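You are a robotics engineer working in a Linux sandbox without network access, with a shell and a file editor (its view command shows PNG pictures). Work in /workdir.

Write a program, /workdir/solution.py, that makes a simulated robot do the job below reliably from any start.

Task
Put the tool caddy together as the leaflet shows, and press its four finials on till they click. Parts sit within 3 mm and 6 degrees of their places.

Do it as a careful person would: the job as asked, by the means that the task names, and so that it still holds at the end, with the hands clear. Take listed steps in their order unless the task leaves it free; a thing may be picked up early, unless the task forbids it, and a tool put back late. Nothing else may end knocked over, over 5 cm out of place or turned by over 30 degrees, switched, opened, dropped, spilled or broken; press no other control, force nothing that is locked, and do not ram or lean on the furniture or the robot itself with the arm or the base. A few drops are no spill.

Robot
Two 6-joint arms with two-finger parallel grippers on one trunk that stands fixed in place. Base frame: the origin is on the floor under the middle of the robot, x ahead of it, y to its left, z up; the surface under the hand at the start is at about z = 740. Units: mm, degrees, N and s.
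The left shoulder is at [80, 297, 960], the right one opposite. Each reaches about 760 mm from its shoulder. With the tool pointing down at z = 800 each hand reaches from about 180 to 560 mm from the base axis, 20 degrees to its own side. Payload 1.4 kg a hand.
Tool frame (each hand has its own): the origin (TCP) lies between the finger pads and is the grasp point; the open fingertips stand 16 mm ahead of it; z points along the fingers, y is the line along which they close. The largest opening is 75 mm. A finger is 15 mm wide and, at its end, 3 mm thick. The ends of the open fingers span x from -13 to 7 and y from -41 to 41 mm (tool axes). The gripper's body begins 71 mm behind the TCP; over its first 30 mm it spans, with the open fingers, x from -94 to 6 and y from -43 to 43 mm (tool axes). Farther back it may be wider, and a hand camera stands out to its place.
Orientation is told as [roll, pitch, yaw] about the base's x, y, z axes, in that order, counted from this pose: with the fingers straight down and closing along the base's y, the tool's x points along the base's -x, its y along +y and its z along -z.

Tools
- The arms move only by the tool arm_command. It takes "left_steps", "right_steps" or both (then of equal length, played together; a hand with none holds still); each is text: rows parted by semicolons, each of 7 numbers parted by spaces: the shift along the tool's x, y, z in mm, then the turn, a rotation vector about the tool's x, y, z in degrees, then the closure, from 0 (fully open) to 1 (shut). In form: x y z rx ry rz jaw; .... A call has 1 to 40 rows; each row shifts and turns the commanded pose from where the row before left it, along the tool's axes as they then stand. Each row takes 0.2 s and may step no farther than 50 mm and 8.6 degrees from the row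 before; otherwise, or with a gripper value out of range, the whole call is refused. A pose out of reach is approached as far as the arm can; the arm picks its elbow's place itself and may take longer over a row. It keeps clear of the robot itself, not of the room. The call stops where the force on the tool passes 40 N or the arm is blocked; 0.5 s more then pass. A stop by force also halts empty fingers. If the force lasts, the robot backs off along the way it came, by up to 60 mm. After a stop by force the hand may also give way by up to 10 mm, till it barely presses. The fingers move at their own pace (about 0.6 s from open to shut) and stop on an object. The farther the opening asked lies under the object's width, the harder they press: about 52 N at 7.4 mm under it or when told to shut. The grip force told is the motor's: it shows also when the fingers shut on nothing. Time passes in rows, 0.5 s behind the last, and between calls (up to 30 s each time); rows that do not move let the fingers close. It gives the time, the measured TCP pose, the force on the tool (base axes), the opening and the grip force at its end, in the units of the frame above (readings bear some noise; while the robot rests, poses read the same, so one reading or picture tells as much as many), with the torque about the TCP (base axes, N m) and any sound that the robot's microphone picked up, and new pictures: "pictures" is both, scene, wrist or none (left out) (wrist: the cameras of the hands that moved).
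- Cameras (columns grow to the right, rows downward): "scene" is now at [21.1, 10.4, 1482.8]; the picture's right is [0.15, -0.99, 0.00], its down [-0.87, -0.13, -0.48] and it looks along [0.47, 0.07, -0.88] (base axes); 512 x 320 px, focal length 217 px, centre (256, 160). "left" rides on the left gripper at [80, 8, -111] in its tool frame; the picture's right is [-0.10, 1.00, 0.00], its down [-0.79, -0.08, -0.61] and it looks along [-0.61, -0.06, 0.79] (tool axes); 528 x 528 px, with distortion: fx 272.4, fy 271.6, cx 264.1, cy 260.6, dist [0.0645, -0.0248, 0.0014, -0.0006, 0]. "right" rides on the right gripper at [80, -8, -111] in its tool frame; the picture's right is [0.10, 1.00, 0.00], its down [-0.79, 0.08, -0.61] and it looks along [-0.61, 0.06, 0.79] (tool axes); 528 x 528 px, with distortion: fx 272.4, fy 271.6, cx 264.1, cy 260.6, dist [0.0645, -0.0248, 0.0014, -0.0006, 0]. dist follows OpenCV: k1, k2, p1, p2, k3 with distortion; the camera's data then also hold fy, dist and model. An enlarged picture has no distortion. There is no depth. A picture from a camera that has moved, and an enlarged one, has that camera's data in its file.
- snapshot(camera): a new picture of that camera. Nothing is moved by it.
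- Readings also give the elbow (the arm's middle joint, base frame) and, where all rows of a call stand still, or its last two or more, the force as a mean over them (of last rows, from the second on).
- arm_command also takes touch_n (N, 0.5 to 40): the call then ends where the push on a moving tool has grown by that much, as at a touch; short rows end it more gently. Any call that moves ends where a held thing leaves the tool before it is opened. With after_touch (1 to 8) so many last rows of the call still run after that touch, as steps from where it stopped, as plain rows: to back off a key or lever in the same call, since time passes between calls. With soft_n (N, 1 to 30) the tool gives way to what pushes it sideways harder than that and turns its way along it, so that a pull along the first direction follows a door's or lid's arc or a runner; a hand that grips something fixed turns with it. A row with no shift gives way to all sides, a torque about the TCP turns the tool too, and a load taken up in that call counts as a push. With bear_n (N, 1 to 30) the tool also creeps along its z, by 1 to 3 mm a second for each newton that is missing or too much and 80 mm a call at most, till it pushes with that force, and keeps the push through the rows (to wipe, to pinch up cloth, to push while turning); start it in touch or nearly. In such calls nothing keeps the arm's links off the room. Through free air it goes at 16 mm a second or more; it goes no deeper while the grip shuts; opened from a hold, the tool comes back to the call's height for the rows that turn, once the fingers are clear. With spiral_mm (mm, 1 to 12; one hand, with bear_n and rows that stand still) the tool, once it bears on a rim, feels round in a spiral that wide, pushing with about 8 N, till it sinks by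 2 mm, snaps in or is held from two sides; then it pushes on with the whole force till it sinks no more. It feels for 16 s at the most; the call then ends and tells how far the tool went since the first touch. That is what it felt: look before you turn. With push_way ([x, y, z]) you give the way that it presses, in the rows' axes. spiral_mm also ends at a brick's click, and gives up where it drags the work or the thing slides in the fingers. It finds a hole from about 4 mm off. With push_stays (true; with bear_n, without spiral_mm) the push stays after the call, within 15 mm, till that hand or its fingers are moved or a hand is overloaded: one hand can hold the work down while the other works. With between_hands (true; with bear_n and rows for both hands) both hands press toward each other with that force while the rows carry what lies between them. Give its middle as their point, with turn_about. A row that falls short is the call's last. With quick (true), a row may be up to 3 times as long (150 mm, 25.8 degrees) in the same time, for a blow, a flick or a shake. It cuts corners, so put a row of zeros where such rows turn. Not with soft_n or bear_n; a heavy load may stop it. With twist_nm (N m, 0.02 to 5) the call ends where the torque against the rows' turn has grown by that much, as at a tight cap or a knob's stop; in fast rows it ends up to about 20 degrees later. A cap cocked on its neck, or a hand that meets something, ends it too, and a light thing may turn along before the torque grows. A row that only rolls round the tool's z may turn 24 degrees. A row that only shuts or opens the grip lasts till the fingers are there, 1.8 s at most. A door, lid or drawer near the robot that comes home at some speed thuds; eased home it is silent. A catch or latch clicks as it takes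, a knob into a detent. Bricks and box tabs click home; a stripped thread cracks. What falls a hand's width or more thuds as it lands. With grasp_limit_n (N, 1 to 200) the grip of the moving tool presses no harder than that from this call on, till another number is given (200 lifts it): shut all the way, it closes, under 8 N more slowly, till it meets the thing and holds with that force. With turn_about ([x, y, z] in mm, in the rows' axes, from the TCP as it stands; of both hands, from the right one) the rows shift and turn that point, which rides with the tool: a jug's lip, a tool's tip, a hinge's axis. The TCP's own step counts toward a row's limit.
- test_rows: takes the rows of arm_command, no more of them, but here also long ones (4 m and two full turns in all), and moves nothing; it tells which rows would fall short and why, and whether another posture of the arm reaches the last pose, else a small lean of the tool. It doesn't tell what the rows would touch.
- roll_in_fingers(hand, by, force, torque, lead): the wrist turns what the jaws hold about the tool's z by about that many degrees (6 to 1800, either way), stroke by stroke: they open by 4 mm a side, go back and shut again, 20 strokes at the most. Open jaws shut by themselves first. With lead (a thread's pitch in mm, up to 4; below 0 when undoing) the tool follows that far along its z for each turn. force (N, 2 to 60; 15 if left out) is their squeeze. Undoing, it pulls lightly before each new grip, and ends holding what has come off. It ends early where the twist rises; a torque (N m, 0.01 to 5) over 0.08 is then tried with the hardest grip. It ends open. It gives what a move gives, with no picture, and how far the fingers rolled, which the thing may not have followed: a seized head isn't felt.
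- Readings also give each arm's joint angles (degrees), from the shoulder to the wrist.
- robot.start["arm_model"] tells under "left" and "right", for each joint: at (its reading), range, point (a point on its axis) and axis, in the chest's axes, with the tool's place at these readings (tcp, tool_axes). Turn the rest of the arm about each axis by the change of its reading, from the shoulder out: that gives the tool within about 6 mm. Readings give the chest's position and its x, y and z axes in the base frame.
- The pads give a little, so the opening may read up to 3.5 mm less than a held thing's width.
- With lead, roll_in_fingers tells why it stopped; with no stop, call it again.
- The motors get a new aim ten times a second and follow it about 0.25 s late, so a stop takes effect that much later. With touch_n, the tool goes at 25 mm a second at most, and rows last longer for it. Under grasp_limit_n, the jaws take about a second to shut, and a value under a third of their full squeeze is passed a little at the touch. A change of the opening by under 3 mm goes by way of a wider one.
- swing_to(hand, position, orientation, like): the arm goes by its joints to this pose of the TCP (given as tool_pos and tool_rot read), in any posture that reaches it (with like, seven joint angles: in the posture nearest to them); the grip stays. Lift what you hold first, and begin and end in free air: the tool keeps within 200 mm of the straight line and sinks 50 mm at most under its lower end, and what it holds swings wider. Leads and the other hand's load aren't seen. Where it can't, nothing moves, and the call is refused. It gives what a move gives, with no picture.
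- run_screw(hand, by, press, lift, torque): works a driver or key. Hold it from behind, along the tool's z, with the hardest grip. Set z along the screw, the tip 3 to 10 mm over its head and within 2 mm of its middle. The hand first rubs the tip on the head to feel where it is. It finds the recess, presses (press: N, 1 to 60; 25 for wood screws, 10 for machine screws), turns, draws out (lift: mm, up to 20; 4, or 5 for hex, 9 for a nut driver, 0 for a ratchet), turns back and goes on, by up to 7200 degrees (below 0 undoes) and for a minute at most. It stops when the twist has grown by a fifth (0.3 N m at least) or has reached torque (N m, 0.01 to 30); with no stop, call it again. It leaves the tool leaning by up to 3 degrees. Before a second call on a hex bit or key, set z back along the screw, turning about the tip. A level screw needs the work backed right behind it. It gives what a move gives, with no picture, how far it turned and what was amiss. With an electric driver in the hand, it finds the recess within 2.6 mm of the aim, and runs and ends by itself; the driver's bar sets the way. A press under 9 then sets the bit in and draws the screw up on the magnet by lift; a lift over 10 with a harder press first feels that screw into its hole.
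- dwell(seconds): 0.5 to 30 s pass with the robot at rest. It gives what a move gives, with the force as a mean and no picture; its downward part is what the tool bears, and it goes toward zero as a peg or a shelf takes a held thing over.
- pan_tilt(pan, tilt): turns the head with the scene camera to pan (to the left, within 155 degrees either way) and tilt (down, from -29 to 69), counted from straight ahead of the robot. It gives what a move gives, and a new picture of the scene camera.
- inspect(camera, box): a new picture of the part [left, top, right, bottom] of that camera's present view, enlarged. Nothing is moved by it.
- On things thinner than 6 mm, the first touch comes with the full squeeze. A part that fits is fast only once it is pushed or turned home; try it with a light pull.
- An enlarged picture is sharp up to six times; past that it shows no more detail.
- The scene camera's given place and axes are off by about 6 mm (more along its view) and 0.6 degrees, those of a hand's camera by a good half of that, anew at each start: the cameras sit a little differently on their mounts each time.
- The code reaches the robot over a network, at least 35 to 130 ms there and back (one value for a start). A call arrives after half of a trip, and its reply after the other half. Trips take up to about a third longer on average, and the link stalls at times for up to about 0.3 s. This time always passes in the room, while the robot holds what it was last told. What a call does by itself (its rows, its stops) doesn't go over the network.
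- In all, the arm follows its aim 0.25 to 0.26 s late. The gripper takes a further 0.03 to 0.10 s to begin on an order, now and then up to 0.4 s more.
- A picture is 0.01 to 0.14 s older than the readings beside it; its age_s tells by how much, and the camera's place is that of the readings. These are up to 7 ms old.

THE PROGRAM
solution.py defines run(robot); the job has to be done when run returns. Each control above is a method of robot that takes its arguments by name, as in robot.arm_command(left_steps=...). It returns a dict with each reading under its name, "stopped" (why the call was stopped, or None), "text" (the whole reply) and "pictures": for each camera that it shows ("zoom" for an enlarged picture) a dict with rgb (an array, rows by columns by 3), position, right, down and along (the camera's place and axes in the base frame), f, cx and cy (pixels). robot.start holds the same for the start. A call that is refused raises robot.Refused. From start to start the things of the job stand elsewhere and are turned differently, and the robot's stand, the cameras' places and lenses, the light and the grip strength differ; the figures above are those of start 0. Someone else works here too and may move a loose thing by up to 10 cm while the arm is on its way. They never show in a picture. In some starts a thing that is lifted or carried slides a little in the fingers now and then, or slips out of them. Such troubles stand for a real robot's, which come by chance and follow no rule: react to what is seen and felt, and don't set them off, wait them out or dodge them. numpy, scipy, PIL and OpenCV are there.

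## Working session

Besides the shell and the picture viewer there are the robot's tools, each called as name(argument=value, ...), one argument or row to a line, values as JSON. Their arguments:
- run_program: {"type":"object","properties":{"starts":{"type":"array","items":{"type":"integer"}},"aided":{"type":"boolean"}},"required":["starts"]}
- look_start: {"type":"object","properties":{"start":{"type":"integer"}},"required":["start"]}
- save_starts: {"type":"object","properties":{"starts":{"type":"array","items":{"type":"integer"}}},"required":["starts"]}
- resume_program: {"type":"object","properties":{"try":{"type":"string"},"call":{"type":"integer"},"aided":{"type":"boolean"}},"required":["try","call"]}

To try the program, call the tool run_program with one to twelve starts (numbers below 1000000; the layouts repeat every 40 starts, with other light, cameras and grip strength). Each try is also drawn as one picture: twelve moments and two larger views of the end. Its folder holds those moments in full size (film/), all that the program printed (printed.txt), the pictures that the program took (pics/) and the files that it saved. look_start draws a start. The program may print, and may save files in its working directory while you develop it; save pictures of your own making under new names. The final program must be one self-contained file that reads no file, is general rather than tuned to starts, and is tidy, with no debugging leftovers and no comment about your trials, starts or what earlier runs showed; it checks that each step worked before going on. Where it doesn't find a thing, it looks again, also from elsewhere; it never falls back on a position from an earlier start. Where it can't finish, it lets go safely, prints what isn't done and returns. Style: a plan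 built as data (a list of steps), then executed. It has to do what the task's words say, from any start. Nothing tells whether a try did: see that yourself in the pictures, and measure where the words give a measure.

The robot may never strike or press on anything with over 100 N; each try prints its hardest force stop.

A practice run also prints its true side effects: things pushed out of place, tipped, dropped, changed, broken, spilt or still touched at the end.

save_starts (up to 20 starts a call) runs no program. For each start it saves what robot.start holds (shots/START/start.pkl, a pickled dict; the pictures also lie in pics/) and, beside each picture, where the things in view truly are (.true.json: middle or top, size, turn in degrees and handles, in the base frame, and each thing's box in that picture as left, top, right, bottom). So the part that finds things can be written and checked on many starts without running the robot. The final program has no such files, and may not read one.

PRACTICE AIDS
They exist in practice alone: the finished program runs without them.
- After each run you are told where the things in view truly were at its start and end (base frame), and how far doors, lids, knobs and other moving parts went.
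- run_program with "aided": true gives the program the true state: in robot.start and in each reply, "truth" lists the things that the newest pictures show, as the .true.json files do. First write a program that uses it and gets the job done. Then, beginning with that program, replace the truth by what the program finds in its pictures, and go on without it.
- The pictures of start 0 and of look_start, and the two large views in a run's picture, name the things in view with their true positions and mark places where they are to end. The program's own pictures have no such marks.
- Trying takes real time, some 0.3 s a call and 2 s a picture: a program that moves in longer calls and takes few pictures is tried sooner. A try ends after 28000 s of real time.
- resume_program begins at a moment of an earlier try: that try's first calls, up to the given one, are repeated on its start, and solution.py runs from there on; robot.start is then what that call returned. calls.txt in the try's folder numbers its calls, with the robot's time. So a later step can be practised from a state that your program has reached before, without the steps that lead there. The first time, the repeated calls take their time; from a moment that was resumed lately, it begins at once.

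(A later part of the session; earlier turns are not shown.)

```bash
cd /workdir; cat src/e_arm.py src/f_ground.py src/g_kinds.py
```

```text
# ----------------------------------------------------------------------------
# One arm: soft joints with friction, and readings that are somewhat off
# ----------------------------------------------------------------------------

FRICTION = np.array([0.45, 1.6, 1.1, 0.9, 0.8, 0.8])
STIFFNESS = np.array([1.4, 1.4, 1.4, 0.175, 0.175, 0.175])
JOINT_DOUBT = np.array([0.5, 0.3, 0.3, 2.6, 1.8, 2.4])
SAG = np.array([[0, 0, 0, 0], [0.24, 0.15, -0.05, 0], [0, 0.56, -0.17, 0], [0, 0, -0.39, 0], [0, 0, 0, -0.18], [0, 0, 0, 0]])
PLAY = np.array([0.15, 0.12, 0.12, 0.13, 0.14, 0.14])
ROW_MM, ROW_DEG, MOST_ROWS = 48.0, 8.3, 40
MOST_STRAIN, TOUCH_N = 25.0, 4.5
CLEAR_VIEW = np.array([-0.34, 0.0, 0.94])
WIDEST = 75.0
HAND_POINTS = np.array(box(-94, 6, -50, 50, -101, -64) + box(-90, 0, -45, 45, -220, -220) + box(103, 103, -24, 24, -135, -120)
                       + [(x, side * y, z) for side in (1, -1) for x, y, z in (
                           (6, 31, 16), (6, 31, -24), (-33, 31, -13), (-50, 41, -28), (-66, 51, -44),
                           (80, 24, -105), (92, 24, -105), (50, 0, -70), (25, 0, -35))])


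class Trouble(Exception):
    """A step did not go as meant."""


class Arm:
    """Joint angles here are the motors' (`q` as read, `aim` as commanded); tool poses are true ones."""

    def __init__(self, robot, belief, name):
        self.robot, self.belief, self.name = robot, belief, name
        self.q = self.aim = inverse(name, self.read_pose(robot.start))
        self.lags, self.way = np.array([FRICTION, -FRICTION]), np.ones(6)
        self.gap, self.clicked, self.adrift, self.sides = WIDEST, False, False, (-400.0, 400.0)
        belief.start((name, "offset"), JOINT_DOUBT)
        belief.start((name, "play"), PLAY)
        belief.start((name, "foot"), (1.2, 1.4, 1.2, 0.18, 0.3), (1.5, 0.0, -1.0, 0.0, -0.78))
        usual = inverse(name, tool_pose((400, 300 * SIDE[name], 850)))
        self.levers = np.array([(forward(name, usual + unit) - forward(name, usual - unit))[:3, 3] / 2 for unit in np.eye(6)])
        self.camera, self.lens = Body(belief, name), View(robot.start["pictures"][name])
        start = self.read_pose(robot.start)
        seat = pose((80.4, 7.9 * SIDE[name], -110.9), (inv(start) @ self.lens.frame)[:3, :3])
        self.camera.put(self, seat, (3, 3, 3.5, 0.35, 0.35, 0.35))
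        self.picture_bias = (self.lens.frame - start @ seat)[:3, 3]
        self.take(robot.start)

    def read_pose(self, reply):
        return tool_pose(reply[self.name + "_tool_pos"], reply[self.name + "_tool_rot"])

    def keys(self):
        return [(self.name, key) for key in ("offset", "play", "foot")]

    def error(self, q):
        """How far the joints truly stand from their readings: fixed offsets, play, and sag under their weight."""
        sines = np.sin(np.radians([q[1], q[1] + q[2] - 14, q[1] + q[2] + q[3] - 180, q[4] - 90]))
        return self.belief[self.name, "offset"] + self.belief[self.name, "play"] + SAG @ sines

    def footing(self):
        """How the whole arm is shifted and leans; at its usual place the offsets turn the tool but hardly move it."""
        foot, shoulder = self.belief[self.name, "foot"], np.array([60.0, 300 * SIDE[self.name], 960.0])
        axes = turn((*foot[3:], 0))
        return pose(foot[:3] - self.belief[self.name, "offset"] @ self.levers + shoulder - axes @ shoulder, axes)

    def frame(self, q=None):
        q = self.q if q is None else q
        return self.footing() @ forward(self.name, q + self.error(q))

    def solid(self, whole=False):
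        return make_hand(round(self.opening), whole), self.frame()

    def joints(self, tool, longest=2000.0):
        true = inverse(self.name, inv(self.footing()) @ tool, longest)
        return true - self.error(true - self.error(true))

    def near(self, tool):
        """The joint angles of an easy posture at or near a pose."""
        return np.clip(self.joints(tool, 500.0), JOINT_LOW + 3, JOINT_HIGH - 3)

    def space(self, x, y, z):
        """How far points are from the robot's plate, the arms' feet and any wall beside the table; below it, none."""
        plate, feet = np.maximum(x - 167, np.abs(z - 830) - 34), np.hypot(x - 60, np.abs(y) - 300) - 70
        return np.min([plate, feet, y - self.sides[0], self.sides[1] - y, 12 * (z - TABLE_Z + 3)], axis=0)

    def room(self, tools):
        """How easily poses are reached, in degrees: within the joints' limits, and with space round the hand."""
        q = inverse(self.name, inv(self.footing()) @ tools) - self.belief[self.name, "offset"]
        points = tools[..., :3, :3] @ HAND_POINTS.T + tools[..., :3, 3:]
        return np.minimum(joint_room(q), self.space(*np.moveaxis(points, -2, 0)).min(-1) / 2)

    def moved_to(self, q):
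        keep = np.exp(-np.abs(q - self.q) / 4.0)
        self.belief.loosen((self.name, "play"), np.hypot(PLAY * np.sqrt(1 - keep ** 2), 0.02), keep)
        self.q = q

    def take(self, reply):
        self.reply, self.opening = reply, reply[self.name + "_opening"]
        self.clicked |= any(sound in str(reply.get("heard")) for sound in ("snap", "click"))
        self.moved_to(inverse(self.name, self.read_pose(reply)))

    def load(self):
        return self.reply[self.name + "_ft_force"][2]

    def picture(self):
        return self.taken(View(self.robot.snapshot(camera=self.name)["pictures"][self.name]))

    def close_up(self, point, size):
        """An enlarged picture of so many pixels of the hand's view around a point."""
        self.lens.frame = self.camera.frame()
        corner = np.clip(self.lens.pixels(point) - size / 2, 0, self.lens.size - size).astype(int)
        return self.taken(View(self.robot.inspect(camera=self.name, box=np.r_[corner, corner + size].tolist())["pictures"]["zoom"]))

    def taken(self, view):
        self.moved_to(inverse(self.name, shift(*-self.picture_bias) @ view.frame @ inv(self.camera.seat)))
        return view

    def aimed(self, eye, yaw, point):
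        """The tool pose with its camera at the eye, leaning till that sees a point well clear of the fingers."""
        axes = turn((0, 0, yaw)) @ DOWN
        axis = np.cross(axes @ CLEAR_VIEW, (point - eye) / norm(point - eye))
        axes = turn(np.degrees(np.arcsin(norm(axis))) * axis / norm(axis)) @ axes
        return pose(eye - axes @ self.camera.seat[:3, 3], axes)

    def send(self, aims, gap=None, **options):
        """Commands one row for each set of joint angles (more where a step is too long)."""
        self.gap = self.gap if gap is None else gap
        jaw, rows = np.clip(1 - self.gap / WIDEST, 0, 1), []
        for aim in np.clip(aims, JOINT_LOW - (0, 0, 4, 0, 0, 0) + 0.2, JOINT_HIGH - 0.2):
            step = inv(forward(self.name, self.aim)) @ forward(self.name, aim)
            pieces = int(1.1 * max(norm(step[:3, 3]) / ROW_MM, norm(turn_of(step)) / ROW_DEG)) + 1
            path = [forward(self.name, q) for q in np.linspace(self.aim, aim, pieces + 1)]
            rows += [[*step[:3, 3], *turn_of(step), jaw] for step in map(np.matmul, map(inv, path), path[1:])]
            self.aim = aim
        for k in range(0, len(rows), MOST_ROWS):
            text = ";".join(" ".join(f"{value:.4f}" for value in row) for row in rows[k:k + MOST_ROWS])
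            self.take(self.robot.arm_command(**{self.name + "_steps": text}, **options))
            if self.reply["stopped"]:
                self.aim, self.adrift = self.q, True
                raise Trouble(f"the {self.name} arm was stopped ({self.reply['stopped']})")
            if any("out of reach" in key for key in self.reply):
                short = norm((forward(self.name, self.aim) - forward(self.name, self.q))[:3, 3])
                say('SHORT', short, [value for key, value in self.reply.items() if "out of reach" in key])
                self.take_aim()
                if short > 20:
                    raise Trouble(f"the {self.name} arm fell short by {short:.0f} mm")
                return

    def take_aim(self):
        """In free air: sets the command, which drifts and which a stop changes, to where the hand stands."""
        place = np.round(forward(self.name, self.q)[:3, 3], 1)
        angles = np.round(Rotation.from_matrix(forward(self.name, self.q)[:3, :3] @ DOWN).as_euler("xyz", degrees=True), 2)
        self.aim, self.adrift = self.q, False
        with contextlib.suppress(self.robot.Refused):
            self.take(self.robot.swing_to(hand=self.name, position=place.tolist(), orientation=angles.tolist()))
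            self.aim = inverse(self.name, tool_pose(place, angles))

    def follow(self, path, gap=None, rest=1, free=True):
        """Goes through joint angles, each aim leading by as much as the joint lags when it turns that way."""
        aims = []
        start = farthest = turned_at = self.q
        for q in path:
            back = (q - farthest) * self.way < -0.08
            self.way, turned_at = np.where(back, -self.way, self.way), np.where(back, farthest, turned_at)
            farthest = self.way * np.maximum(q * self.way, farthest * self.way)
            aims.append(q + np.where(self.way > 0, *self.lags))
        self.send(aims + aims[-1:] * rest, gap)
        if free:
            error = np.clip(path[-1] - self.q, -0.9, 0.9)
            driven = (np.abs(path[-1] - turned_at) > 0.2) & ((error * self.way > 0) | (np.abs(self.q - start) > 0.06))
            self.lags += 0.55 * error * driven * [self.way > 0, self.way < 0]

    def route(self, *stops):
        """Joint angles, row by row, from where the arm stands through these, easing in and out."""
        stops, sizes = [self.q, *stops], [0.0]
        for a, b in zip(stops, stops[1:]):
            step = inv(forward(self.name, a)) @ forward(self.name, b)
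            sizes.append(sizes[-1] + max(norm(step[:3, 3]) / 28, norm(turn_of(step)) / 5.2, np.abs(b - a).max() / 5, 1))
        marks = sizes[-1] * (1 - np.cos(np.linspace(0, np.pi, int(sizes[-1]) + 4))) / 2
        return np.array([np.interp(marks, sizes, joint) for joint in np.transpose(stops)]).T

    def line(self, start, end, step):
        """Joint angles along a straight line of the tool, slowing down at its end."""
        count = int(max(norm(end[:3, 3] - start[:3, 3]) / step, norm(turn_of(inv(start) @ end)) / 3)) + 1
        shares = np.r_[np.arange(count), count - 0.5, count - 0.15, count] / count
        return [self.joints(blend(start, end, share)) for share in shares]

    def glide(self, tool, step):
        self.follow(self.line(self.frame(), tool, step), free=False)

    def sink_to(self, tool):
        """Glides down to a pose, and on where friction alone leaves it short; tells how far above it the tool ends."""
        extra = np.zeros(6)
        for _ in range(3):
            self.follow([q + extra for q in self.line(self.frame(), tool, 7)], free=False)
            short = self.frame()[2, 3] - tool[2, 3]
            if not 2 < short < 12 or self.load() > TOUCH_N:
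                break
            extra += 0.8 * (self.joints(tool) - self.q)
        return short

    def settle(self, tool):
        """Comes down to a nearby pose with every joint turning one way, so that friction acts the same each time."""
        goal = self.joints(tool)
        run = self.joints(shift(z=-4) @ tool) - self.joints(shift(z=4) @ tool)
        run += np.where(run > -0.02, 0.35, -0.35)
        count = int(norm(self.frame(goal - run)[:3, 3] - self.frame()[:3, 3]) / 12) + 2
        self.follow(np.linspace(self.q, goal - run, count + 1)[1:])
        self.follow([goal - share * run for share in (1, 0.75, 0.5, 0.3, 0.15, 0.05, 0)])

    def rise(self, height, step=12.0):
        """Goes straight up, or as nearly so as the arm reaches, starting slowly."""
        start, height = self.frame(), max(height, 0.0)
        tools = [shift(z=z) @ start for z in np.unique(np.minimum(np.r_[0, 3, 7:height + step:step], height))]
        self.follow([np.clip(self.joints(tool, 510.0), JOINT_LOW + 0.5, JOINT_HIGH - 0.5) for tool in tools], free=False)

    def haul(self, tool_at, length):
        """Drags a load along a way (a pose for each share of it), leading by as much more as the load needs."""
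        marks = np.unique(np.minimum(np.r_[0, 8, 16, 26, 40:length + 25:25], length)) / length
        extra = np.zeros(6)
        for a, b in zip(marks, np.r_[marks[1:], 1]):
            self.follow([self.joints(tool_at(share)) + extra for share in np.linspace(a, b, 5)[1:]], rest=0, free=False)
            say('haul', b, self.joints(tool_at(b)) - self.q, (self.frame() - tool_at(b))[:3, 3], self.opening, self.reply[self.name + '_ft_force'])
            extra += 0.7 * (self.joints(tool_at(b)) - self.q)
            if self.opening < 1:
                raise Trouble("the load has slipped from the fingers")

    def push(self, force, point, rows=5):
        """Bears straight down at a point that rides with the tool."""
        tip = carry(inv(self.frame()), point)
        levers = np.degrees([carry(self.frame(self.q + 0.01 * unit), tip)[2] - point[2] for unit in np.eye(6)]) / 10
        force = min(force, MOST_STRAIN / np.abs(levers / STIFFNESS).max())
        aim = self.q + self.lags.mean(0) - force * levers / STIFFNESS
        self.send(list(np.linspace(self.aim, aim, rows + 1)[1:]) + [aim])
        say('push', force, self.aim - self.q, self.reply[self.name + '_ft_force'], self.reply[self.name + '_ft_torque'], [k + ':' + str(v) for k, v in self.reply.items() if not k.startswith(('left', 'right', 'chest', 'head', 'truth', 'text', 'pictures', 'stopped'))])

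    def ease(self):
        """Takes the strain off the joints."""
        self.send(list(np.linspace(self.aim, self.q + self.lags.mean(0), 4)[1:]))

    def grip(self, gap):
        self.send([self.aim], gap)
# ----------------------------------------------------------------------------
# Finding things roughly, by colour, on a map of the table
# ----------------------------------------------------------------------------

CELL = 2.5
MAP_LOW, MAP_HIGH = np.array([100.0, -650.0]), np.array([900.0, 650.0])


def disc(mm):
    return cv2.getStructuringElement(cv2.MORPH_ELLIPSE, (2 * round(mm / CELL / 2) + 1,) * 2)


def blobs(mask):
    """The connected pieces of a mask as arrays of cells, the largest first."""
    count, labels, stats, _ = cv2.connectedComponentsWithStats(mask.astype(np.uint8))
    return [np.argwhere(labels == k) for k in (1 + np.argsort(-stats[1:, cv2.CC_STAT_AREA]))[:12]]


def filled(size, cells):
    mask = np.zeros(size, np.uint8)
    cv2.fillConvexPoly(mask, cv2.convexHull(np.round(cells[:, ::-1]).astype(np.int32)), 1)
    return mask > 0


class Ground:
    """Pictures from one place, laid onto the plane of the table as hues against the table's own."""

    def __init__(self, views):
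        self.eye = views[0].frame[:3, 3]
        self.size = tuple(((MAP_HIGH - MAP_LOW) / CELL).astype(int))
        self.everywhere = points = np.dstack([*self.places(np.indices(self.size).T).T, np.full(self.size, TABLE_Z)])
        hue, self.seen = np.zeros(self.size + (2,), np.float32), np.zeros(self.size, bool)
        for view in views:
            pixels = view.pixels(points).astype(np.float32)
            inside = view.inside(pixels, -0.5) & ((points - self.eye) @ view.frame[:3, 2] > 50)
            colour = np.log(cv2.remap(cv2.GaussianBlur(view.rgb, (0, 0), 1.0), pixels, None, cv2.INTER_LINEAR,
                                      borderMode=cv2.BORDER_REPLICATE) + 4)
            hue[inside] = (colour[..., [0, 2]] - colour[..., [1]])[inside]
            self.seen |= inside
        own = np.percentile(hue[self.seen], 25, axis=0)
        for _ in range(5):
            own = np.median(hue[self.seen & (norm(hue - own, axis=2) < 0.08)], axis=0)
        self.warmth = (hue - own)[..., 0]
        self.bare = self.seen & (self.warmth < 0.11) & ((hue - own).sum(2) < 0.095)

    @staticmethod
    def places(cells):
        return MAP_LOW + CELL * np.asarray(cells)

    def cells(self, points):
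        """Where points show on the map."""
        rays = points - self.eye
        return ((self.eye + rays * (TABLE_Z - self.eye[2]) / np.minimum(rays[:, 2:], -1))[:, :2] - MAP_LOW) / CELL

    def cover(self, solids, grow=0.0):
        mask = np.zeros(self.size, np.uint8)
        for shape, frame in solids:
            for block in shape.blocks:
                cells = np.clip(np.round(self.cells(carry(frame, block))[:, ::-1]), -5000, 5000)
                cv2.fillConvexPoly(mask, cv2.convexHull(cells.astype(np.int32)), 1)
        return cv2.dilate(mask, disc(grow)) > 0

    def wide(self, mask):
        """The cells of the large pieces of a mask."""
        pieces = blobs(cv2.morphologyEx(mask.astype(np.uint8), cv2.MORPH_OPEN, disc(30)))
        return [cells for cells in pieces if len(cells) * CELL ** 2 > 6000]

    def match(self, solids, near, yaws, unknown):
        """The best (score, pose) for each yaw of a group of solids, drawn as it would look at the place `near`."""
        picture = np.where(self.seen & ~unknown, 1.0 - 2.0 * self.bare, 0.0).astype(np.float32)
        found = []
        for yaw in yaws:
            inside = self.cover([(shape, flat(*near, 0, yaw) @ frame) for shape, frame in solids])
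            ring = (cv2.distanceTransform((~inside).astype(np.uint8), cv2.DIST_L2, 3) < 18 / CELL) & ~inside
            centre = np.round((np.asarray(near) - MAP_LOW) / CELL).astype(int)
            span = np.vstack([np.argwhere(ring), centre])
            low, high = span.min(0), span.max(0) + 1
            pattern = (inside / inside.sum() - ring / ring.sum())[low[0]:high[0], low[1]:high[1]] / 2
            scores = cv2.filter2D(picture, -1, pattern.astype(np.float32), anchor=(centre - low)[::-1].tolist(),
                                  borderType=cv2.BORDER_CONSTANT)
            best = np.unravel_index(scores.argmax(), self.size)
            found.append((scores[best], flat(*self.places(best), 0, yaw)))
        return sorted(found, key=lambda pair: -pair[0])

    def find(self, solids, unknown):
        """The likeliest (score, pose) of a group of solids, first one way round and then the other."""
        guesses = [self.match(solids, (450, y), range(0, 360, 20), unknown)[0] for y in (-280, 0, 280)]
        best = max(guesses, key=lambda pair: pair[0])[1]
        return [self.match(solids, np.clip(best[:2, 3], MAP_LOW + 1, MAP_HIGH - 3),
                           yaw_of(best) + flip + np.arange(-12, 13, 4), unknown)[0] for flip in (0, 180)]

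    def finials(self, unknown):
        """The places of the red things of a finial's size."""
        red = cv2.morphologyEx(((self.warmth > 0.75) & ~unknown).astype(np.uint8), cv2.MORPH_OPEN, disc(6))
        shrink = 1 - 12 / (self.eye[2] - TABLE_Z)
        return [self.eye[:2] + shrink * (self.places(cells.mean(0)) - self.eye[:2])
                for cells in blobs(red) if 110 < len(cells) * (CELL * shrink) ** 2 < 1500]
# ----------------------------------------------------------------------------
# The kit: how each kind of part is gripped, and where the leaflet puts it
# ----------------------------------------------------------------------------

BASE_TOP, RACK_TOP, RACK_PITCH = TABLE_Z + 16, TABLE_Z + 20, 42.0


@dataclasses.dataclass(eq=False)
class Grip:
    """Ways to take hold of something: (tool pose in its frame, cost) pairs, each at any of the turns."""
    ways: list
    turns: tuple
    width: float
    gap: float

    def __post_init__(self):
        self.costs = np.array([cost for _, cost in self.ways])

    def tools(self, frames):
        """The tool poses, by frame, by way and by turn."""
        return frames[..., None, None, :, :] @ np.array([[spin(z=a) @ way for a in self.turns] for way, _ in self.ways])


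@dataclasses.dataclass(eq=False)
class Kind:
    """Seats are frames on the base. Heights are over a seat: `entry` is where the part begins to go in.
    The makeshift grip is for a part that has fallen over."""
    name: str
    shape: Shape
    grip: Grip
    makeshift: Grip
    seats: list
    entry: float
    lift: float
    feet: list
    guide: str = ""


def leaning(x, z, lean):
    """A tool pose with the fingers closing along y, and pointing away from the hand's camera by `lean`."""
    return tool_pose((x, 0, z), (0, -lean, 0))


def by_tips(z, lean):
    """The same, with the lowest corner of the fingertips at height z."""
    sine = np.sin(np.radians(lean))
    return leaning((4 if lean > 0 else 11) * sine, z + 6 * abs(sine), lean) @ shift(z=-16)


def board_grip(spots, gap=17):
    leans = {12: 0.0, 0: 0.5, 24: 1.0, -12: 3.0}
    return Grip([(leaning(x, z, lean), cost + more) for (x, z), cost in spots.items() for lean, more in leans.items()],
                (0, 180), 6, gap)


def edge_grip(spots, low, high):
    """The fingertips pinch a lying board by two edges, off its middle, which leaves room for the other hand."""
    return Grip([(shift(side * x, 0, (low + high) / 2) @ spin(x=90) @ spin(z=yaw) @ by_tips(-3, lean), cost + more)
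                 for x, cost in spots.items() for side in (1, -1) for yaw in (0, 180)
                 for lean, more in ((0, 0), (15, 0.5), (30, 3), (-15, 2))], (0, 180), high - low, min(high - low + 16, 75))


def side_ways(z, leans, yaws=(0,)):
    """The fingertips reach past the axis of a lying post or finial."""
    return [(spin(z=yaw) @ leaning(0, z, lean) @ shift(z=-8), cost) for yaw in yaws for lean, cost in leans.items()]


def rib_grip(pitch, depth):
    """The fingertips reach into two neighbouring slots and pinch the wood between them."""
    return Grip([(by_tips(-depth, lean), cost) for lean, cost in ((0, 0), (12, 0.5), (24, 3), (-12, 2))],
                (0, 180), pitch - 7.5, pitch - 3.4)


def ends(half):
    return [(-half, 0, 0), (half, 0, 0)]


QUARTERS, ALL_ROUND = (0, 90, 180, 270), tuple(range(0, 360, 15))
CORNERS = [flat(POST_X * x, POST_Y * y, 0, yaw) for x, y, yaw in ((-1, -1, 0), (1, -1, 90), (1, 1, 180), (-1, 1, 270))]
POST = Kind("post", make_post(),
            Grip([(spin(z=yaw) @ leaning(-1, 60, lean), cost) for yaw in QUARTERS
                  for lean, cost in ((15, 0), (0, 0.5), (30, 1.5), (42, 5.5), (-15, 3))], (0,), 22, 44),
            Grip(side_ways(14, {90: 0.5, 105: 0, 120: 1, 75: 3, -90: 1, -105: 2, -75: 2}, QUARTERS), (0,), 22, 38),
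            CORNERS, entry=14, lift=45, feet=[(0, 0, -14)])
DIVIDER = Kind("divider", make_divider(), board_grip({(14, 44): 0, (-12, 52): 2.5}, gap=30),
               edge_grip({35: 0, 22: 1}, 0, 61.8),
               [flat(x, 0, -7, 90) for x in (-SLOT_X, SLOT_X)], entry=7, lift=60, feet=ends(49))
LONG_PANEL = Kind("long panel", make_panel(77.4), board_grip({(-10, 52): 0, (-10, 64): 1.5, (0, 52): 0.5, (0, 64): 2}),
                  edge_grip({35: 0, 60: 1.5}, 0, 69.9),
                  [shift(y=y) for y in (-POST_Y, POST_Y)], entry=81, lift=85, feet=ends(77), guide="post")
SHORT_PANEL = Kind("short panel", make_panel(47.4), board_grip({(0, 52): 0, (-10, 52): 0.5, (0, 62): 1.5}),
                   edge_grip({34: 0}, 0, 69.9),
                   [flat(x, 0, 0, 90) for x in (-POST_X, POST_X)], entry=81, lift=85, feet=ends(47), guide="post")
HANDLE = Kind("handle board", make_handle(), board_grip({(-8, 70): 0, (0, 116): 2}, gap=26), edge_grip({23: 0}, 105, 122),
              [shift()], entry=70, lift=80, feet=ends(79), guide="divider")
FINIAL = Kind("finial", make_finial(),
              Grip([(by_tips(2, lean), cost) for lean, cost in (
                  (10, 0), (0, 0.3), (20, 0.7), (30, 2), (40, 5), (-15, 3), (-30, 6), (-37, 7))], ALL_ROUND, 26, 46),
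              Grip(side_ways(6, {-60: 0, -72: 2, 75: 0, 87: 3, -90: 8, 105: 8}), ALL_ROUND, 26, 46),
              [corner @ shift(z=70) for corner in CORNERS], entry=11, lift=35, feet=[(0, 0, 0)], guide="post")

IN_POST_RACK = [(POST, flat(58 * k - 87, 0, 0, yaw)) for k, yaw in enumerate((0, -90, 90, 0))]
IN_PANEL_RACK = [(kind, shift(0, RACK_PITCH * (k - 3), -14))
                 for k, kind in enumerate([DIVIDER] * 2 + [SHORT_PANEL] * 2 + [LONG_PANEL] * 2 + [HANDLE])]

BASE_RIB, RACK_RIB = rib_grip(2 * SLOT_X, 6.5), rib_grip(RACK_PITCH, 9)
ACROSS_RACK = Grip([(by_tips(-14, lean), cost) for lean, cost in ((0, 0), (15, 0), (30, 2), (-15, 2))], (0, 180), 52, 70)
KINDS = [POST, DIVIDER, LONG_PANEL, SHORT_PANEL, HANDLE, FINIAL]
```

```bash
cd /workdir; cat src/h_bench.py src/i_choice.py
```

```text
# ----------------------------------------------------------------------------
# The bench: where everything is, and looking at it
# ----------------------------------------------------------------------------

TRUNK = (Shape([box(-100, 165, -470, 470, 798, 862)]), np.eye(4))
HANDS_UP = np.array([0.0, -20.0, 90.0, 60.0, 90.0, 0.0])


class Bench:
    def __init__(self, robot):
        self.robot, self.belief = robot, Belief()
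        self.arms = [Arm(robot, self.belief, name) for name in SIDE]
        self.head = Body(self.belief, "head")
        self.base = Body(self.belief, "base", make_base())
        self.panel_rack = Body(self.belief, "panel rack", make_rack(40, 145, RACK_PITCH * np.arange(-3, 4)))
        self.post_rack = Body(self.belief, "post rack", make_rack(110, 26))
        self.stands = {self.base: BASE_TOP, self.panel_rack: RACK_TOP, self.post_rack: RACK_TOP}
        self.parts = [Body(self.belief, FINIAL.name, FINIAL.shape, FINIAL) for _ in FINIAL.seats]
        self.table, self.walls, self.homes = None, [], {}
        self.troubled, self.shaken, self.snags = False, False, set()
        for rack, contents, doubt in ((self.post_rack, IN_POST_RACK, (0.3, 0.3, 0.05, 0.2, 0.2, 1.0)),
                                      (self.panel_rack, IN_PANEL_RACK, (1.0, 0.3, 0.05, 0.4, 0.1, 0.3))):
            for kind, seat in contents:
                self.parts.append(Body(self.belief, kind.name, kind.shape, kind))
                self.parts[-1].put(rack, seat, doubt)
        for arm in self.arms:
            fingers = Body(self.belief, "fingers", make_open_fingers())
            fingers.put(arm, np.eye(4), [0.05] * 6)
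            observe({arm.camera: [View(robot.start["pictures"][arm.name])]}, fingers, [], least=0.4)

    @staticmethod
    def lose(part):
        part.last_seen = part.frame()
        part.holder = part.seat = None

    def other(self, arm):
        return self.arms[arm is self.arms[0]]

    def on(self, holder):
        return [part for part in self.parts if part.holder is holder]

    def held(self):
        return [part for part in self.parts if part.holder in self.arms]

    def loose(self):
        return [part for part in self.on(None) if self.known(part)]

    def fallen(self):
        return [part for part in self.loose() if part.kind is not FINIAL or tilt_of(part.frame()) > 45]

    def bodies(self, *but):
        return [body for body in (*self.stands, *self.parts) if body not in but and self.known(body)]

    def known(self, body):
        return body.seat is not None and (body.holder not in self.stands or body.holder.seat is not None)

    def solids(self, *but):
        return self.walls + [body.solid() for body in self.bodies(*but)]

    def free_seats(self, kind):
        taken = [part.seat[:3, 3] for part in self.parts if part.kind is kind and part.fitted]
        return [seat for seat in kind.seats if all(norm(seat[:3, 3] - place) > 5 for place in taken)]

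    def waiting(self, kind):
        return [part for part in self.parts if part.kind is kind and not part.fitted and self.known(part)]

    def guides(self, kind, seat):
        """The fitted parts into which, or onto which, a part goes."""
        return [part for part in self.parts if part.fitted and part.name == kind.guide
                and kind.shape.distance(carry(inv(seat) @ part.seat, [(0, 0, 65)]))[0] < 12]

    def target(self, kind, seat):
        """Where a part has to go, with its guides standing as they do."""
        guides = self.guides(kind, seat)
        if guides:
            meant = np.array([carry(inv(seat) @ guide.seat, (0, 0, 70)) for guide in guides])
            off = np.array([carry(inv(seat) @ guide.local(), (0, 0, 70)) for guide in guides]) - meant
            yaw = np.degrees((off[:, 1] * meant[:, 0]).sum() / ((meant[:, 0] ** 2).sum() + 1))
            seat = seat @ flat(*off.mean(0)[:2], 0, yaw)
        return self.base.frame() @ seat

    @staticmethod
    def sits_right(part):
        feet = carry(part.local(), part.kind.feet) - carry(part.kind.seats[0], part.kind.feet)
        return feet[:, 2].max() < 2.5 and tilt_of(part.local()) < 5

    def on_top(self, points):
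        """How far points lie inside the edge of the table."""
        return -(points[..., :2] @ self.table[:, :2].T + self.table[:, 2]).max(-1)

    # The head's camera

    def head_picture(self, overview, points):
        """An enlarged picture of the head's camera that shows these points."""
        overview.frame = self.head.frame()
        pixels = np.clip(overview.pixels(points), 0, overview.size)
        area = np.clip(np.r_[pixels.min(0) - 8, pixels.max(0) + 8], 0, np.tile(overview.size, 2))
        view = View(self.robot.inspect(camera="scene", box=area.astype(int).tolist())["pictures"]["zoom"])
        view.frame = self.head.frame()
        return view

    def survey(self):
        """With the arms parked: finds the table, the leaflet, the base, the racks and the loose finials."""
        if self.head.seat is None:
            self.overview = View(self.robot.pan_tilt(pan=0, tilt=62)["pictures"]["scene"])
            self.head.put(None, self.overview.frame, (6, 6, 8, 0.6, 0.6, 0.6))
        ground = Ground([self.head_picture(self.overview, np.array(box(*xs, *ys, TABLE_Z, TABLE_Z)))
                         for xs in ((470, 880), (180, 470)) for ys in ((-600, 0), (0, 600))])
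        unknown = ground.cover([TRUNK] + [body.solid() for arm in self.arms for body in (arm, *self.on(arm))], 16)
        top = np.concatenate(ground.wide(ground.bare & ~unknown))
        self.table = ConvexHull(ground.places(top)).equations
        for arm in self.arms:
            arm.sides = np.percentile(ground.places(top)[:, 1], (0.2, 99.8)) + (-15, 15)
        unknown |= ~cv2.dilate(filled(ground.size, top).astype(np.uint8), disc(8)).astype(bool)
        for stand in self.stands:
            self.find_stand(ground, stand, unknown)
            if stand.seat is None:
                raise Trouble(f"the {stand.name} is not to be seen")
            unknown |= ground.cover([body.solid() for body in (stand, *self.on(stand))], 8)
        if all(part.kind is FINIAL for part in self.on(None)):
            outlines = [ground.places(cells[ConvexHull(cells).vertices]) for cells in ground.wide(~ground.bare & ~unknown)]
            self.walls = [(Shape([[(x, y, z) for x, y in outline for z in (TABLE_Z, TABLE_Z + 280)]]), np.eye(4))
                          for outline in outlines]
        self.note_finials(ground, unknown | ground.cover(self.walls))

    def find_stand(self, ground, stand, unknown):
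        height, along = self.stands[stand], self.on(stand)
        solids = [(stand.shape, shift(z=height))] + [(part.shape, shift(z=height) @ part.local()) for part in along]
        guesses = [shift(z=height) @ frame for score, frame in ground.find(solids, unknown) if score > 0.55]
        old, saved = stand.seat, self.belief.save() if stand.seat is not None else None
        if old is not None:
            guesses = [frame for frame in guesses if abs(wrap(yaw_of(frame) - yaw_of(stand.frame()))) < 90]
        if not guesses:
            return
        view = self.head_picture(self.overview, np.concatenate([carry(guesses[0] @ shift(z=-height) @ frame, shape.corners)
                                                                for shape, frame in solids]))
        tried = []
        for frame in guesses:
            stand.put(None, frame, on_table(6, 3))
            saved_now = self.belief.save()
            score = observe({self.head: [view]}, stand, self.bodies(stand, *along), along, least=0.3)
            tried.append((score, frame, self.belief.save()))
            self.belief.restore(saved_now)
        score, stand.seat, learnt = max(tried, key=lambda entry: entry[0])
        if score < 0.3 and old is not None:
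            stand.seat, learnt = old, saved
        self.belief.restore(learnt)

    def note_finials(self, ground, unknown):
        """Takes the red things for the loose finials; one that would be hidden stays where it was last seen."""
        places, finials = ground.finials(unknown), [part for part in self.on(None) if part.kind is FINIAL]
        for finial in filter(self.known, finials):
            cell = np.clip(ground.cells(carry(finial.frame(), [(0, 0, 15)]))[0], 0, np.subtract(ground.size, 1))
            apart = [norm(place - finial.frame()[:2, 3]) for place in places]
            if min(apart, default=99) < 35:
                places.pop(int(np.argmin(apart)))
                finial.loosen(on_table(max(5, min(apart) / 2), 0))
            elif ground.bare[tuple(cell.astype(int))]:
                finial.seat = None
        for finial, place in zip(itertools.filterfalse(self.known, finials), places):
            finial.put(None, shift(*place, TABLE_Z), on_table(9, 0))

    # The hands' cameras

    def find_finials(self, arm):
        """Notes the loose finials that a hand's camera shows, taking its bearings from the base."""
        view = arm.picture()
        self.see_stand({arm.camera: [view]}, self.base, 0.52)
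        view.frame = arm.camera.frame()
        ground = Ground([view])
        solids = [TRUNK, arm.solid()] + self.solids(*self.loose())
        self.note_finials(ground, ground.cover(solids, 6) | (self.on_top(ground.everywhere) < -120))

    def watch(self, arm, point, wide):
        """The views of the idle hand, for a second angle on the work at a point; none unless it makes out the base."""
        watcher = self.other(arm)

        def made_out(view):
            return self.see({watcher.camera: [view]}, self.base, [None], 0.45, 0.4, self.on(self.base))

        if wide and not made_out(watcher.picture()):
            return {}
        view = watcher.close_up(point, 140)
        return {watcher.camera: [view]} if made_out(view) else {}

    def see(self, looks, body, doubts, good, least, along=(), seats=(np.eye(4),)):
        """Fits a body, allowing it more and more doubt, and other seats, till the fit is good; tells if it was found."""
        saved, seat, tried = self.belief.save(), body.seat, []
        for change, doubt in itertools.product(seats, doubts):
            self.belief.restore(saved)
            body.seat = seat @ change
            score = observe(looks, body, self.arms + self.bodies(body, *along), along, least, doubt)
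            tried.append((score - 0.04 * bool(tried) + 0.01 * body.frame()[2, 2], score, body.seat, self.belief.save()))
            if score >= good:
                break
        _, score, body.seat, learnt = max(tried, key=lambda entry: entry[0])
        if score < least:
            body.seat = seat
        self.belief.restore(learnt)
        return score >= least

    def see_stand(self, looks, stand, least=0.44):
        """Finds a stand with its parts, or else by itself, as they may lean; tells if it was found."""
        doubts = [on_table(0.5, 0.3), on_table(6, 3)]
        return any(self.see(looks, stand, doubts, 0.52, least, parts) for parts in dict.fromkeys([tuple(self.on(stand)), ()]))

    def see_base(self, arm, views, point, wide):
        """Finds the base in a hand's views and in the idle hand's; gives the views of both."""
        found = self.see_stand({arm.camera: views}, self.base, 0.44 if wide else 0.36)
        watched = self.watch(arm, point, wide)
        if not found and (wide or not watched):
            raise Trouble("the base is not where it was")
        return {arm.camera: views} | watched

    def see_part(self, looks, part):
        """Finds a part in a rack, in the base, on the table or in the other hand."""
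        if part.holder is None and part.kind is FINIAL:
            yaw = 10 * (part in self.fallen())
            found = self.see(looks, part, [on_table(0.5, yaw), on_table(10, yaw)], 0.65, 0.48)
        elif part.holder is self.post_rack:
            quarters = [spin(z=yaw) for yaw in QUARTERS]
            found = self.see(looks, part, [(0.2, 0.2, 0, 0.1, 0.1, 1), (1, 1, 0.5, 2, 2, 3)], 0.66, 0.4, seats=quarters)
        else:
            leans = [spin(x=lean) for lean in ((0, 13, -13) if part.kind is DIVIDER else (0,))]
            found = self.see(looks, part, [(0.3, 0.2, 0.05, 0.2, 0.1, 0.2), (2, 1.5, 3, 3, 3, 2)], 0.55, 0.35, seats=leans)
        if not found:
            part.last_seen = part.frame() if part.holder in (None, self.base) else None
            raise Trouble(f"the {part.name} is not where it was")

    def see_held(self, looks, part):
        """Finds a part in the fingers, where it may have slid or swung."""
        slight, wide = self.in_fingers(part, 0.2, 0.05), self.in_fingers(part, 7, 0.3)
        swung = [inv(part.seat) @ spin(y=angle) @ part.seat for angle in (0, 12, -12, 24, -24, 36, -36)]
        if not (self.see(looks, part, [slight, wide], 0.85, 0.45) or part.kind is FINIAL
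                or self.see(looks, part, [wide], 0.6, 0.35, seats=swung)):
            raise Trouble(f"the {part.name} is not seen in the fingers")

    @staticmethod
    def in_fingers(part, along, across):
        """The doubt about a held part, which can shift and turn along the pads far more than across them."""
        axes, roll = part.seat[:3, :3].T ** 2, across if part.kind is FINIAL else min(1.5 * along, 5)
        return np.sqrt(np.r_[axes @ np.square([along, across, along]), axes @ np.square([across, roll, across])])
# ----------------------------------------------------------------------------
# Choosing arms, grips and ways
# ----------------------------------------------------------------------------

AMPLE, EASY, SCANT, NEVER = 12.0, 10.0, 1.0, -40.0


@dataclasses.dataclass
class Hold:
    """An arm grips a body in one of the ways of a grip, turned about the upright of a frame on that body."""
    score: float
    arm: Arm
    body: Body
    grip: Grip
    way: int
    frame: np.ndarray

    def tool(self):
        return self.body.frame() @ self.frame @ self.grip.ways[self.way][0]

    def hand(self):
        return make_hand(round(self.grip.gap), True), self.tool()

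    def above(self, height):
        """The tool drawn off: along the upright of a thing that stands, else, and from a finial, along the fingers."""
        tool, frame = self.tool(), self.body.frame()
        way = tool[:3, 2] if self.body.kind is FINIAL or tilt_of(frame) > 25 else frame[:3, 2]
        return shift(*way * height / way[2]) @ tool


def steepness(tools):
    """Degrees left till the fingers lean too far from straight down."""
    return 58 - np.degrees(np.arccos(np.clip(-tools[..., 2, 2], -1, 1)))


def rate_ways(arm, grip, frames, motions, solids=None):
    """For each way of gripping at the frames, and moving so from there: its rating at its best turn, and that turn."""
    tools = grip.tools(frames)
    rooms = np.min([arm.room(motion @ tools) for motion in motions], axis=0)
    rates = np.minimum(np.minimum(rooms, steepness(tools)), AMPLE) + 0.02 * rooms - 0.004 * np.abs(inverse(arm.name, tools)[..., 5])
    if solids is not None:
        hand = make_hand(round(grip.gap), True)
        for way_tools, way_rates in zip(tools, rates):
            best = 0.0
            for k in np.argsort(-way_rates):
                if way_rates[k] > best:
                    clear = np.interp(clearance([(hand, way_tools[k])], solids, 9), (-9, -5, 0, 9), (-5, SCANT, 4, AMPLE))
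                    way_rates[k] = min(way_rates[k], clear + 0.05 * way_rates[k])
                    best = max(best, way_rates[k])
    return np.maximum(rates.max(-1), NEVER), np.take(grip.turns, rates.argmax(-1))


def rate_taking(bench, arm, part, frames, solids=None):
    """The ratings for taking a part; while one of its kind is held, that one keeps its arm and its way."""
    rates, turns = rate_ways(arm, part.kind.grip, frames, (np.eye(4), shift(z=part.kind.lift)), solids)
    if part.holder in bench.arms:
        rates = np.where((part.holder is arm) & (np.arange(rates.shape[-1]) == part.hold.way), AMPLE, NEVER) + 0 * rates
    return rates, turns


def rate_setting(arm, kind, frames, solids=None):
    return rate_ways(arm, kind.grip, frames, (np.eye(4), shift(z=kind.entry + 16)), solids)


def join_rates(grip, taking, setting):
    """From ratings by (arm, part, way) and by (arm, seat, way): the scores by (arm, part, seat, way)."""
    a, b = taking[..., :, None, :], setting[..., None, :, :]
    low = np.minimum(a, b)
    return np.where(low < SCANT, low - 10, low + 0.1 * (np.maximum(a, b) - AMPLE) - grip.costs)


def pairings(scores):
    """All orders of seats for the parts, and how easy the hardest job of each order is."""
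    parts, seats = scores.shape[-3:-1]
    orders = np.array(list(itertools.permutations(range(seats), parts)))
    jobs = scores.max((-4, -1))[..., np.arange(parts), orders]
    return orders, 0.85 * jobs.min(-1) + 0.15 * jobs.mean(-1)


def shunned(bench, arm, body, grip):
    """The extra cost of the ways of gripping that have failed before."""
    return np.array([4.0 * ((arm, body, grip, way) in bench.snags) for way in range(len(grip.ways))])


def choose_job(bench, parts):
    """The hold and the seat of the first job in the best pairing of some parts of one kind with the free seats."""
    kind, seats, arms = parts[0].kind, bench.free_seats(parts[0].kind), bench.arms
    taking = np.array([[rate_taking(bench, arm, part, part.frame(), bench.solids(part, part.holder)) for part in parts]
                       for arm in arms])
    setting = np.array([[rate_setting(arm, kind, bench.base.frame() @ seat, bench.solids(
        bench.base, *bench.held(), *(bench.guides(kind, seat) if kind is FINIAL else ()))) for seat in seats] for arm in arms])
    scores = join_rates(kind.grip, taking[:, :, 0], setting[:, :, 0])
    scores -= np.array([[[shunned(bench, arm, part, kind.grip)] for part in parts] for arm in arms])
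    scores[[any(part not in parts for part in bench.on(arm)) for arm in arms]] = 2 * NEVER
    orders, eases = pairings(scores)
    i, j = max(enumerate(orders[eases.argmax()]), key=lambda ij: (parts[ij[0]].holder in arms, scores[:, ij[0], ij[1]].max()))
    a, way = np.unravel_index(scores[:, i, j].argmax(), scores[:, i, j].shape)
    hold = Hold(scores[a, i, j, way], arms[a], parts[i], kind.grip, way, spin(z=taking[a, i, 1, way]))
    return hold, seats[j] @ spin(z=setting[a, j, 1, way])


def choose_hold(bench, grips, motions, solids_for):
    """The best hold of a free hand among some grips, each a (body, frame on it, grip, cost)."""
    holds = []
    for (body, frame, grip, cost), arm in itertools.product(grips, bench.arms):
        if not bench.on(arm):
            drawn_off = shift(z=body.kind.lift if body.kind else 35)
            rates, turns = rate_ways(arm, grip, body.frame() @ frame, [np.eye(4), drawn_off, *motions], solids_for(body))
            scores = np.where(rates < SCANT, NEVER, rates - grip.costs - cost - shunned(bench, arm, body, grip))
            way = scores.argmax()
            holds.append(Hold(scores[way], arm, body, grip, way, frame @ spin(z=turns[way])))
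    return max((hold for hold in holds if hold.score > NEVER), key=lambda hold: hold.score, default=None)


def loose_hold(bench, part, *ignored):
    grips = [(part, np.eye(4), part.kind.grip, 0), (part, np.eye(4), part.kind.makeshift, 3)]
    return choose_hold(bench, grips, (), lambda body: bench.solids(body, *ignored))


def choose_hand_over(bench, part):
    """A tool pose in which a hand can offer the part that it holds, and the other hand's hold on it there."""
    giver, taker, grip, giving = part.holder, bench.other(part.holder), part.kind.grip, inv(part.local())
    places = list(itertools.product((280, 330, 380, 430), range(-160, 161, 80), (870, 910, 950)))
    tilts = [spin(*turned_by) for tilt in (20, -20, 35, -35) for turned_by in ((tilt, 0), (0, tilt))]
    frames = np.array([flat(*place, yaw) @ tilt @ shift(*-part.shape.middle)
                       for place in places for yaw in range(0, 360, 20) for tilt in [np.eye(4)] + tilts])
    offers = np.minimum(giver.room(frames @ giving), giver.room(frames @ giving @ shift(z=-50)))
    frames, offers = frames[offers > 4], offers[offers > 4]
    seats = bench.base.frame() @ np.array(bench.free_seats(part.kind))
    merits = np.minimum(rate_setting(taker, part.kind, seats)[0].max(0), EASY) - grip.costs - shunned(bench, taker, part, grip)
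    hands = [make_hand(round(gap), True) for gap in (part.hold.grip.gap, grip.gap)]
    options = []
    for way, yaw in itertools.product(range(len(grip.ways)), grip.turns):
        taking = spin(z=yaw) @ grip.ways[way][0]
        apart, tools = clearance([(hands[0], giving)], [(hands[1], taking)], 12), frames @ taking
        wrists = SIDE[giver.name] * (frames @ (giving - taking) @ np.r_[-TCP_FROM_WRIST, 1])[:, 1]
        rooms = np.min([offers, taker.room(tools), taker.room(tools @ shift(z=-80)), steepness(tools) - 10, wrists / 12], axis=0)
        scores = np.minimum(rooms, AMPLE) + 0.05 * rooms + apart / 2 + merits[way]
        options += [(scores[k], k, way, yaw) for k in np.argsort(-scores)[:40] if rooms[k] > 3 and apart > 3]
    for score, k, way, yaw in sorted(options, reverse=True):
        offer = frames[k] @ giving
        solids = [(hands[0], offer), (hands[1], frames[k] @ spin(z=yaw) @ grip.ways[way][0]), (part.shape, frames[k])]
        if clearance(solids, bench.solids(part)) > 25:
            return offer, Hold(score, taker, part, grip, way, spin(z=yaw))
    raise Trouble(f"the {part.name} cannot be handed over")


def choose_route(bench, arm, goal, gap):
    """Joint angles, row by row, of the lowest route to a posture that keeps the hand and its load clear."""
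    held = bench.on(arm)
    mine = [(make_hand(round(max(gap, arm.opening)), True), np.eye(4))] + [(part.shape, part.local()) for part in held]
    solids = bench.solids(*held) + [bench.other(arm).solid(whole=True)]

    def clear(tool):
        placed = [(shape, tool @ frame) for shape, frame in mine]
        points = np.concatenate([carry(frame, shape.corners) for shape, frame in placed])
        return min(clearance(placed, solids), arm.space(*carry(tool, HAND_POINTS).T).min() + 10, points[:, 2].min() - TABLE_Z)

    ends_at = arm.frame(), arm.frame(goal)
    ends_clear = [clear(tool) for tool in ends_at]
    best = (-np.inf, None)
    for height, inward in itertools.product((0, 880, 920, 955, 990, 1025), (0, 60)):
        stops = []
        for tool in ends_at:
            way_in = np.array([60, 300 * SIDE[arm.name]]) - tool[:2, 3]
            if height > tool[2, 3] + 10 or inward:
                stops.append(arm.near(shift(*inward * way_in / norm(way_in), max(height - tool[2, 3], 0)) @ tool))
        route, margin = arm.route(*stops, goal), np.inf
        for q in route[1:-1]:
            tool = arm.frame(q)
            needed = min(25, *(at_end + 0.15 * norm(tool[:3, 3] - end[:3, 3]) for end, at_end in zip(ends_at, ends_clear)))
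            margin = min(margin, clear(tool) - needed)
            if margin <= best[0]:
                break
        if margin > best[0]:
            best = (margin, route)
        if margin > -3:
            break
    return best[1]
```

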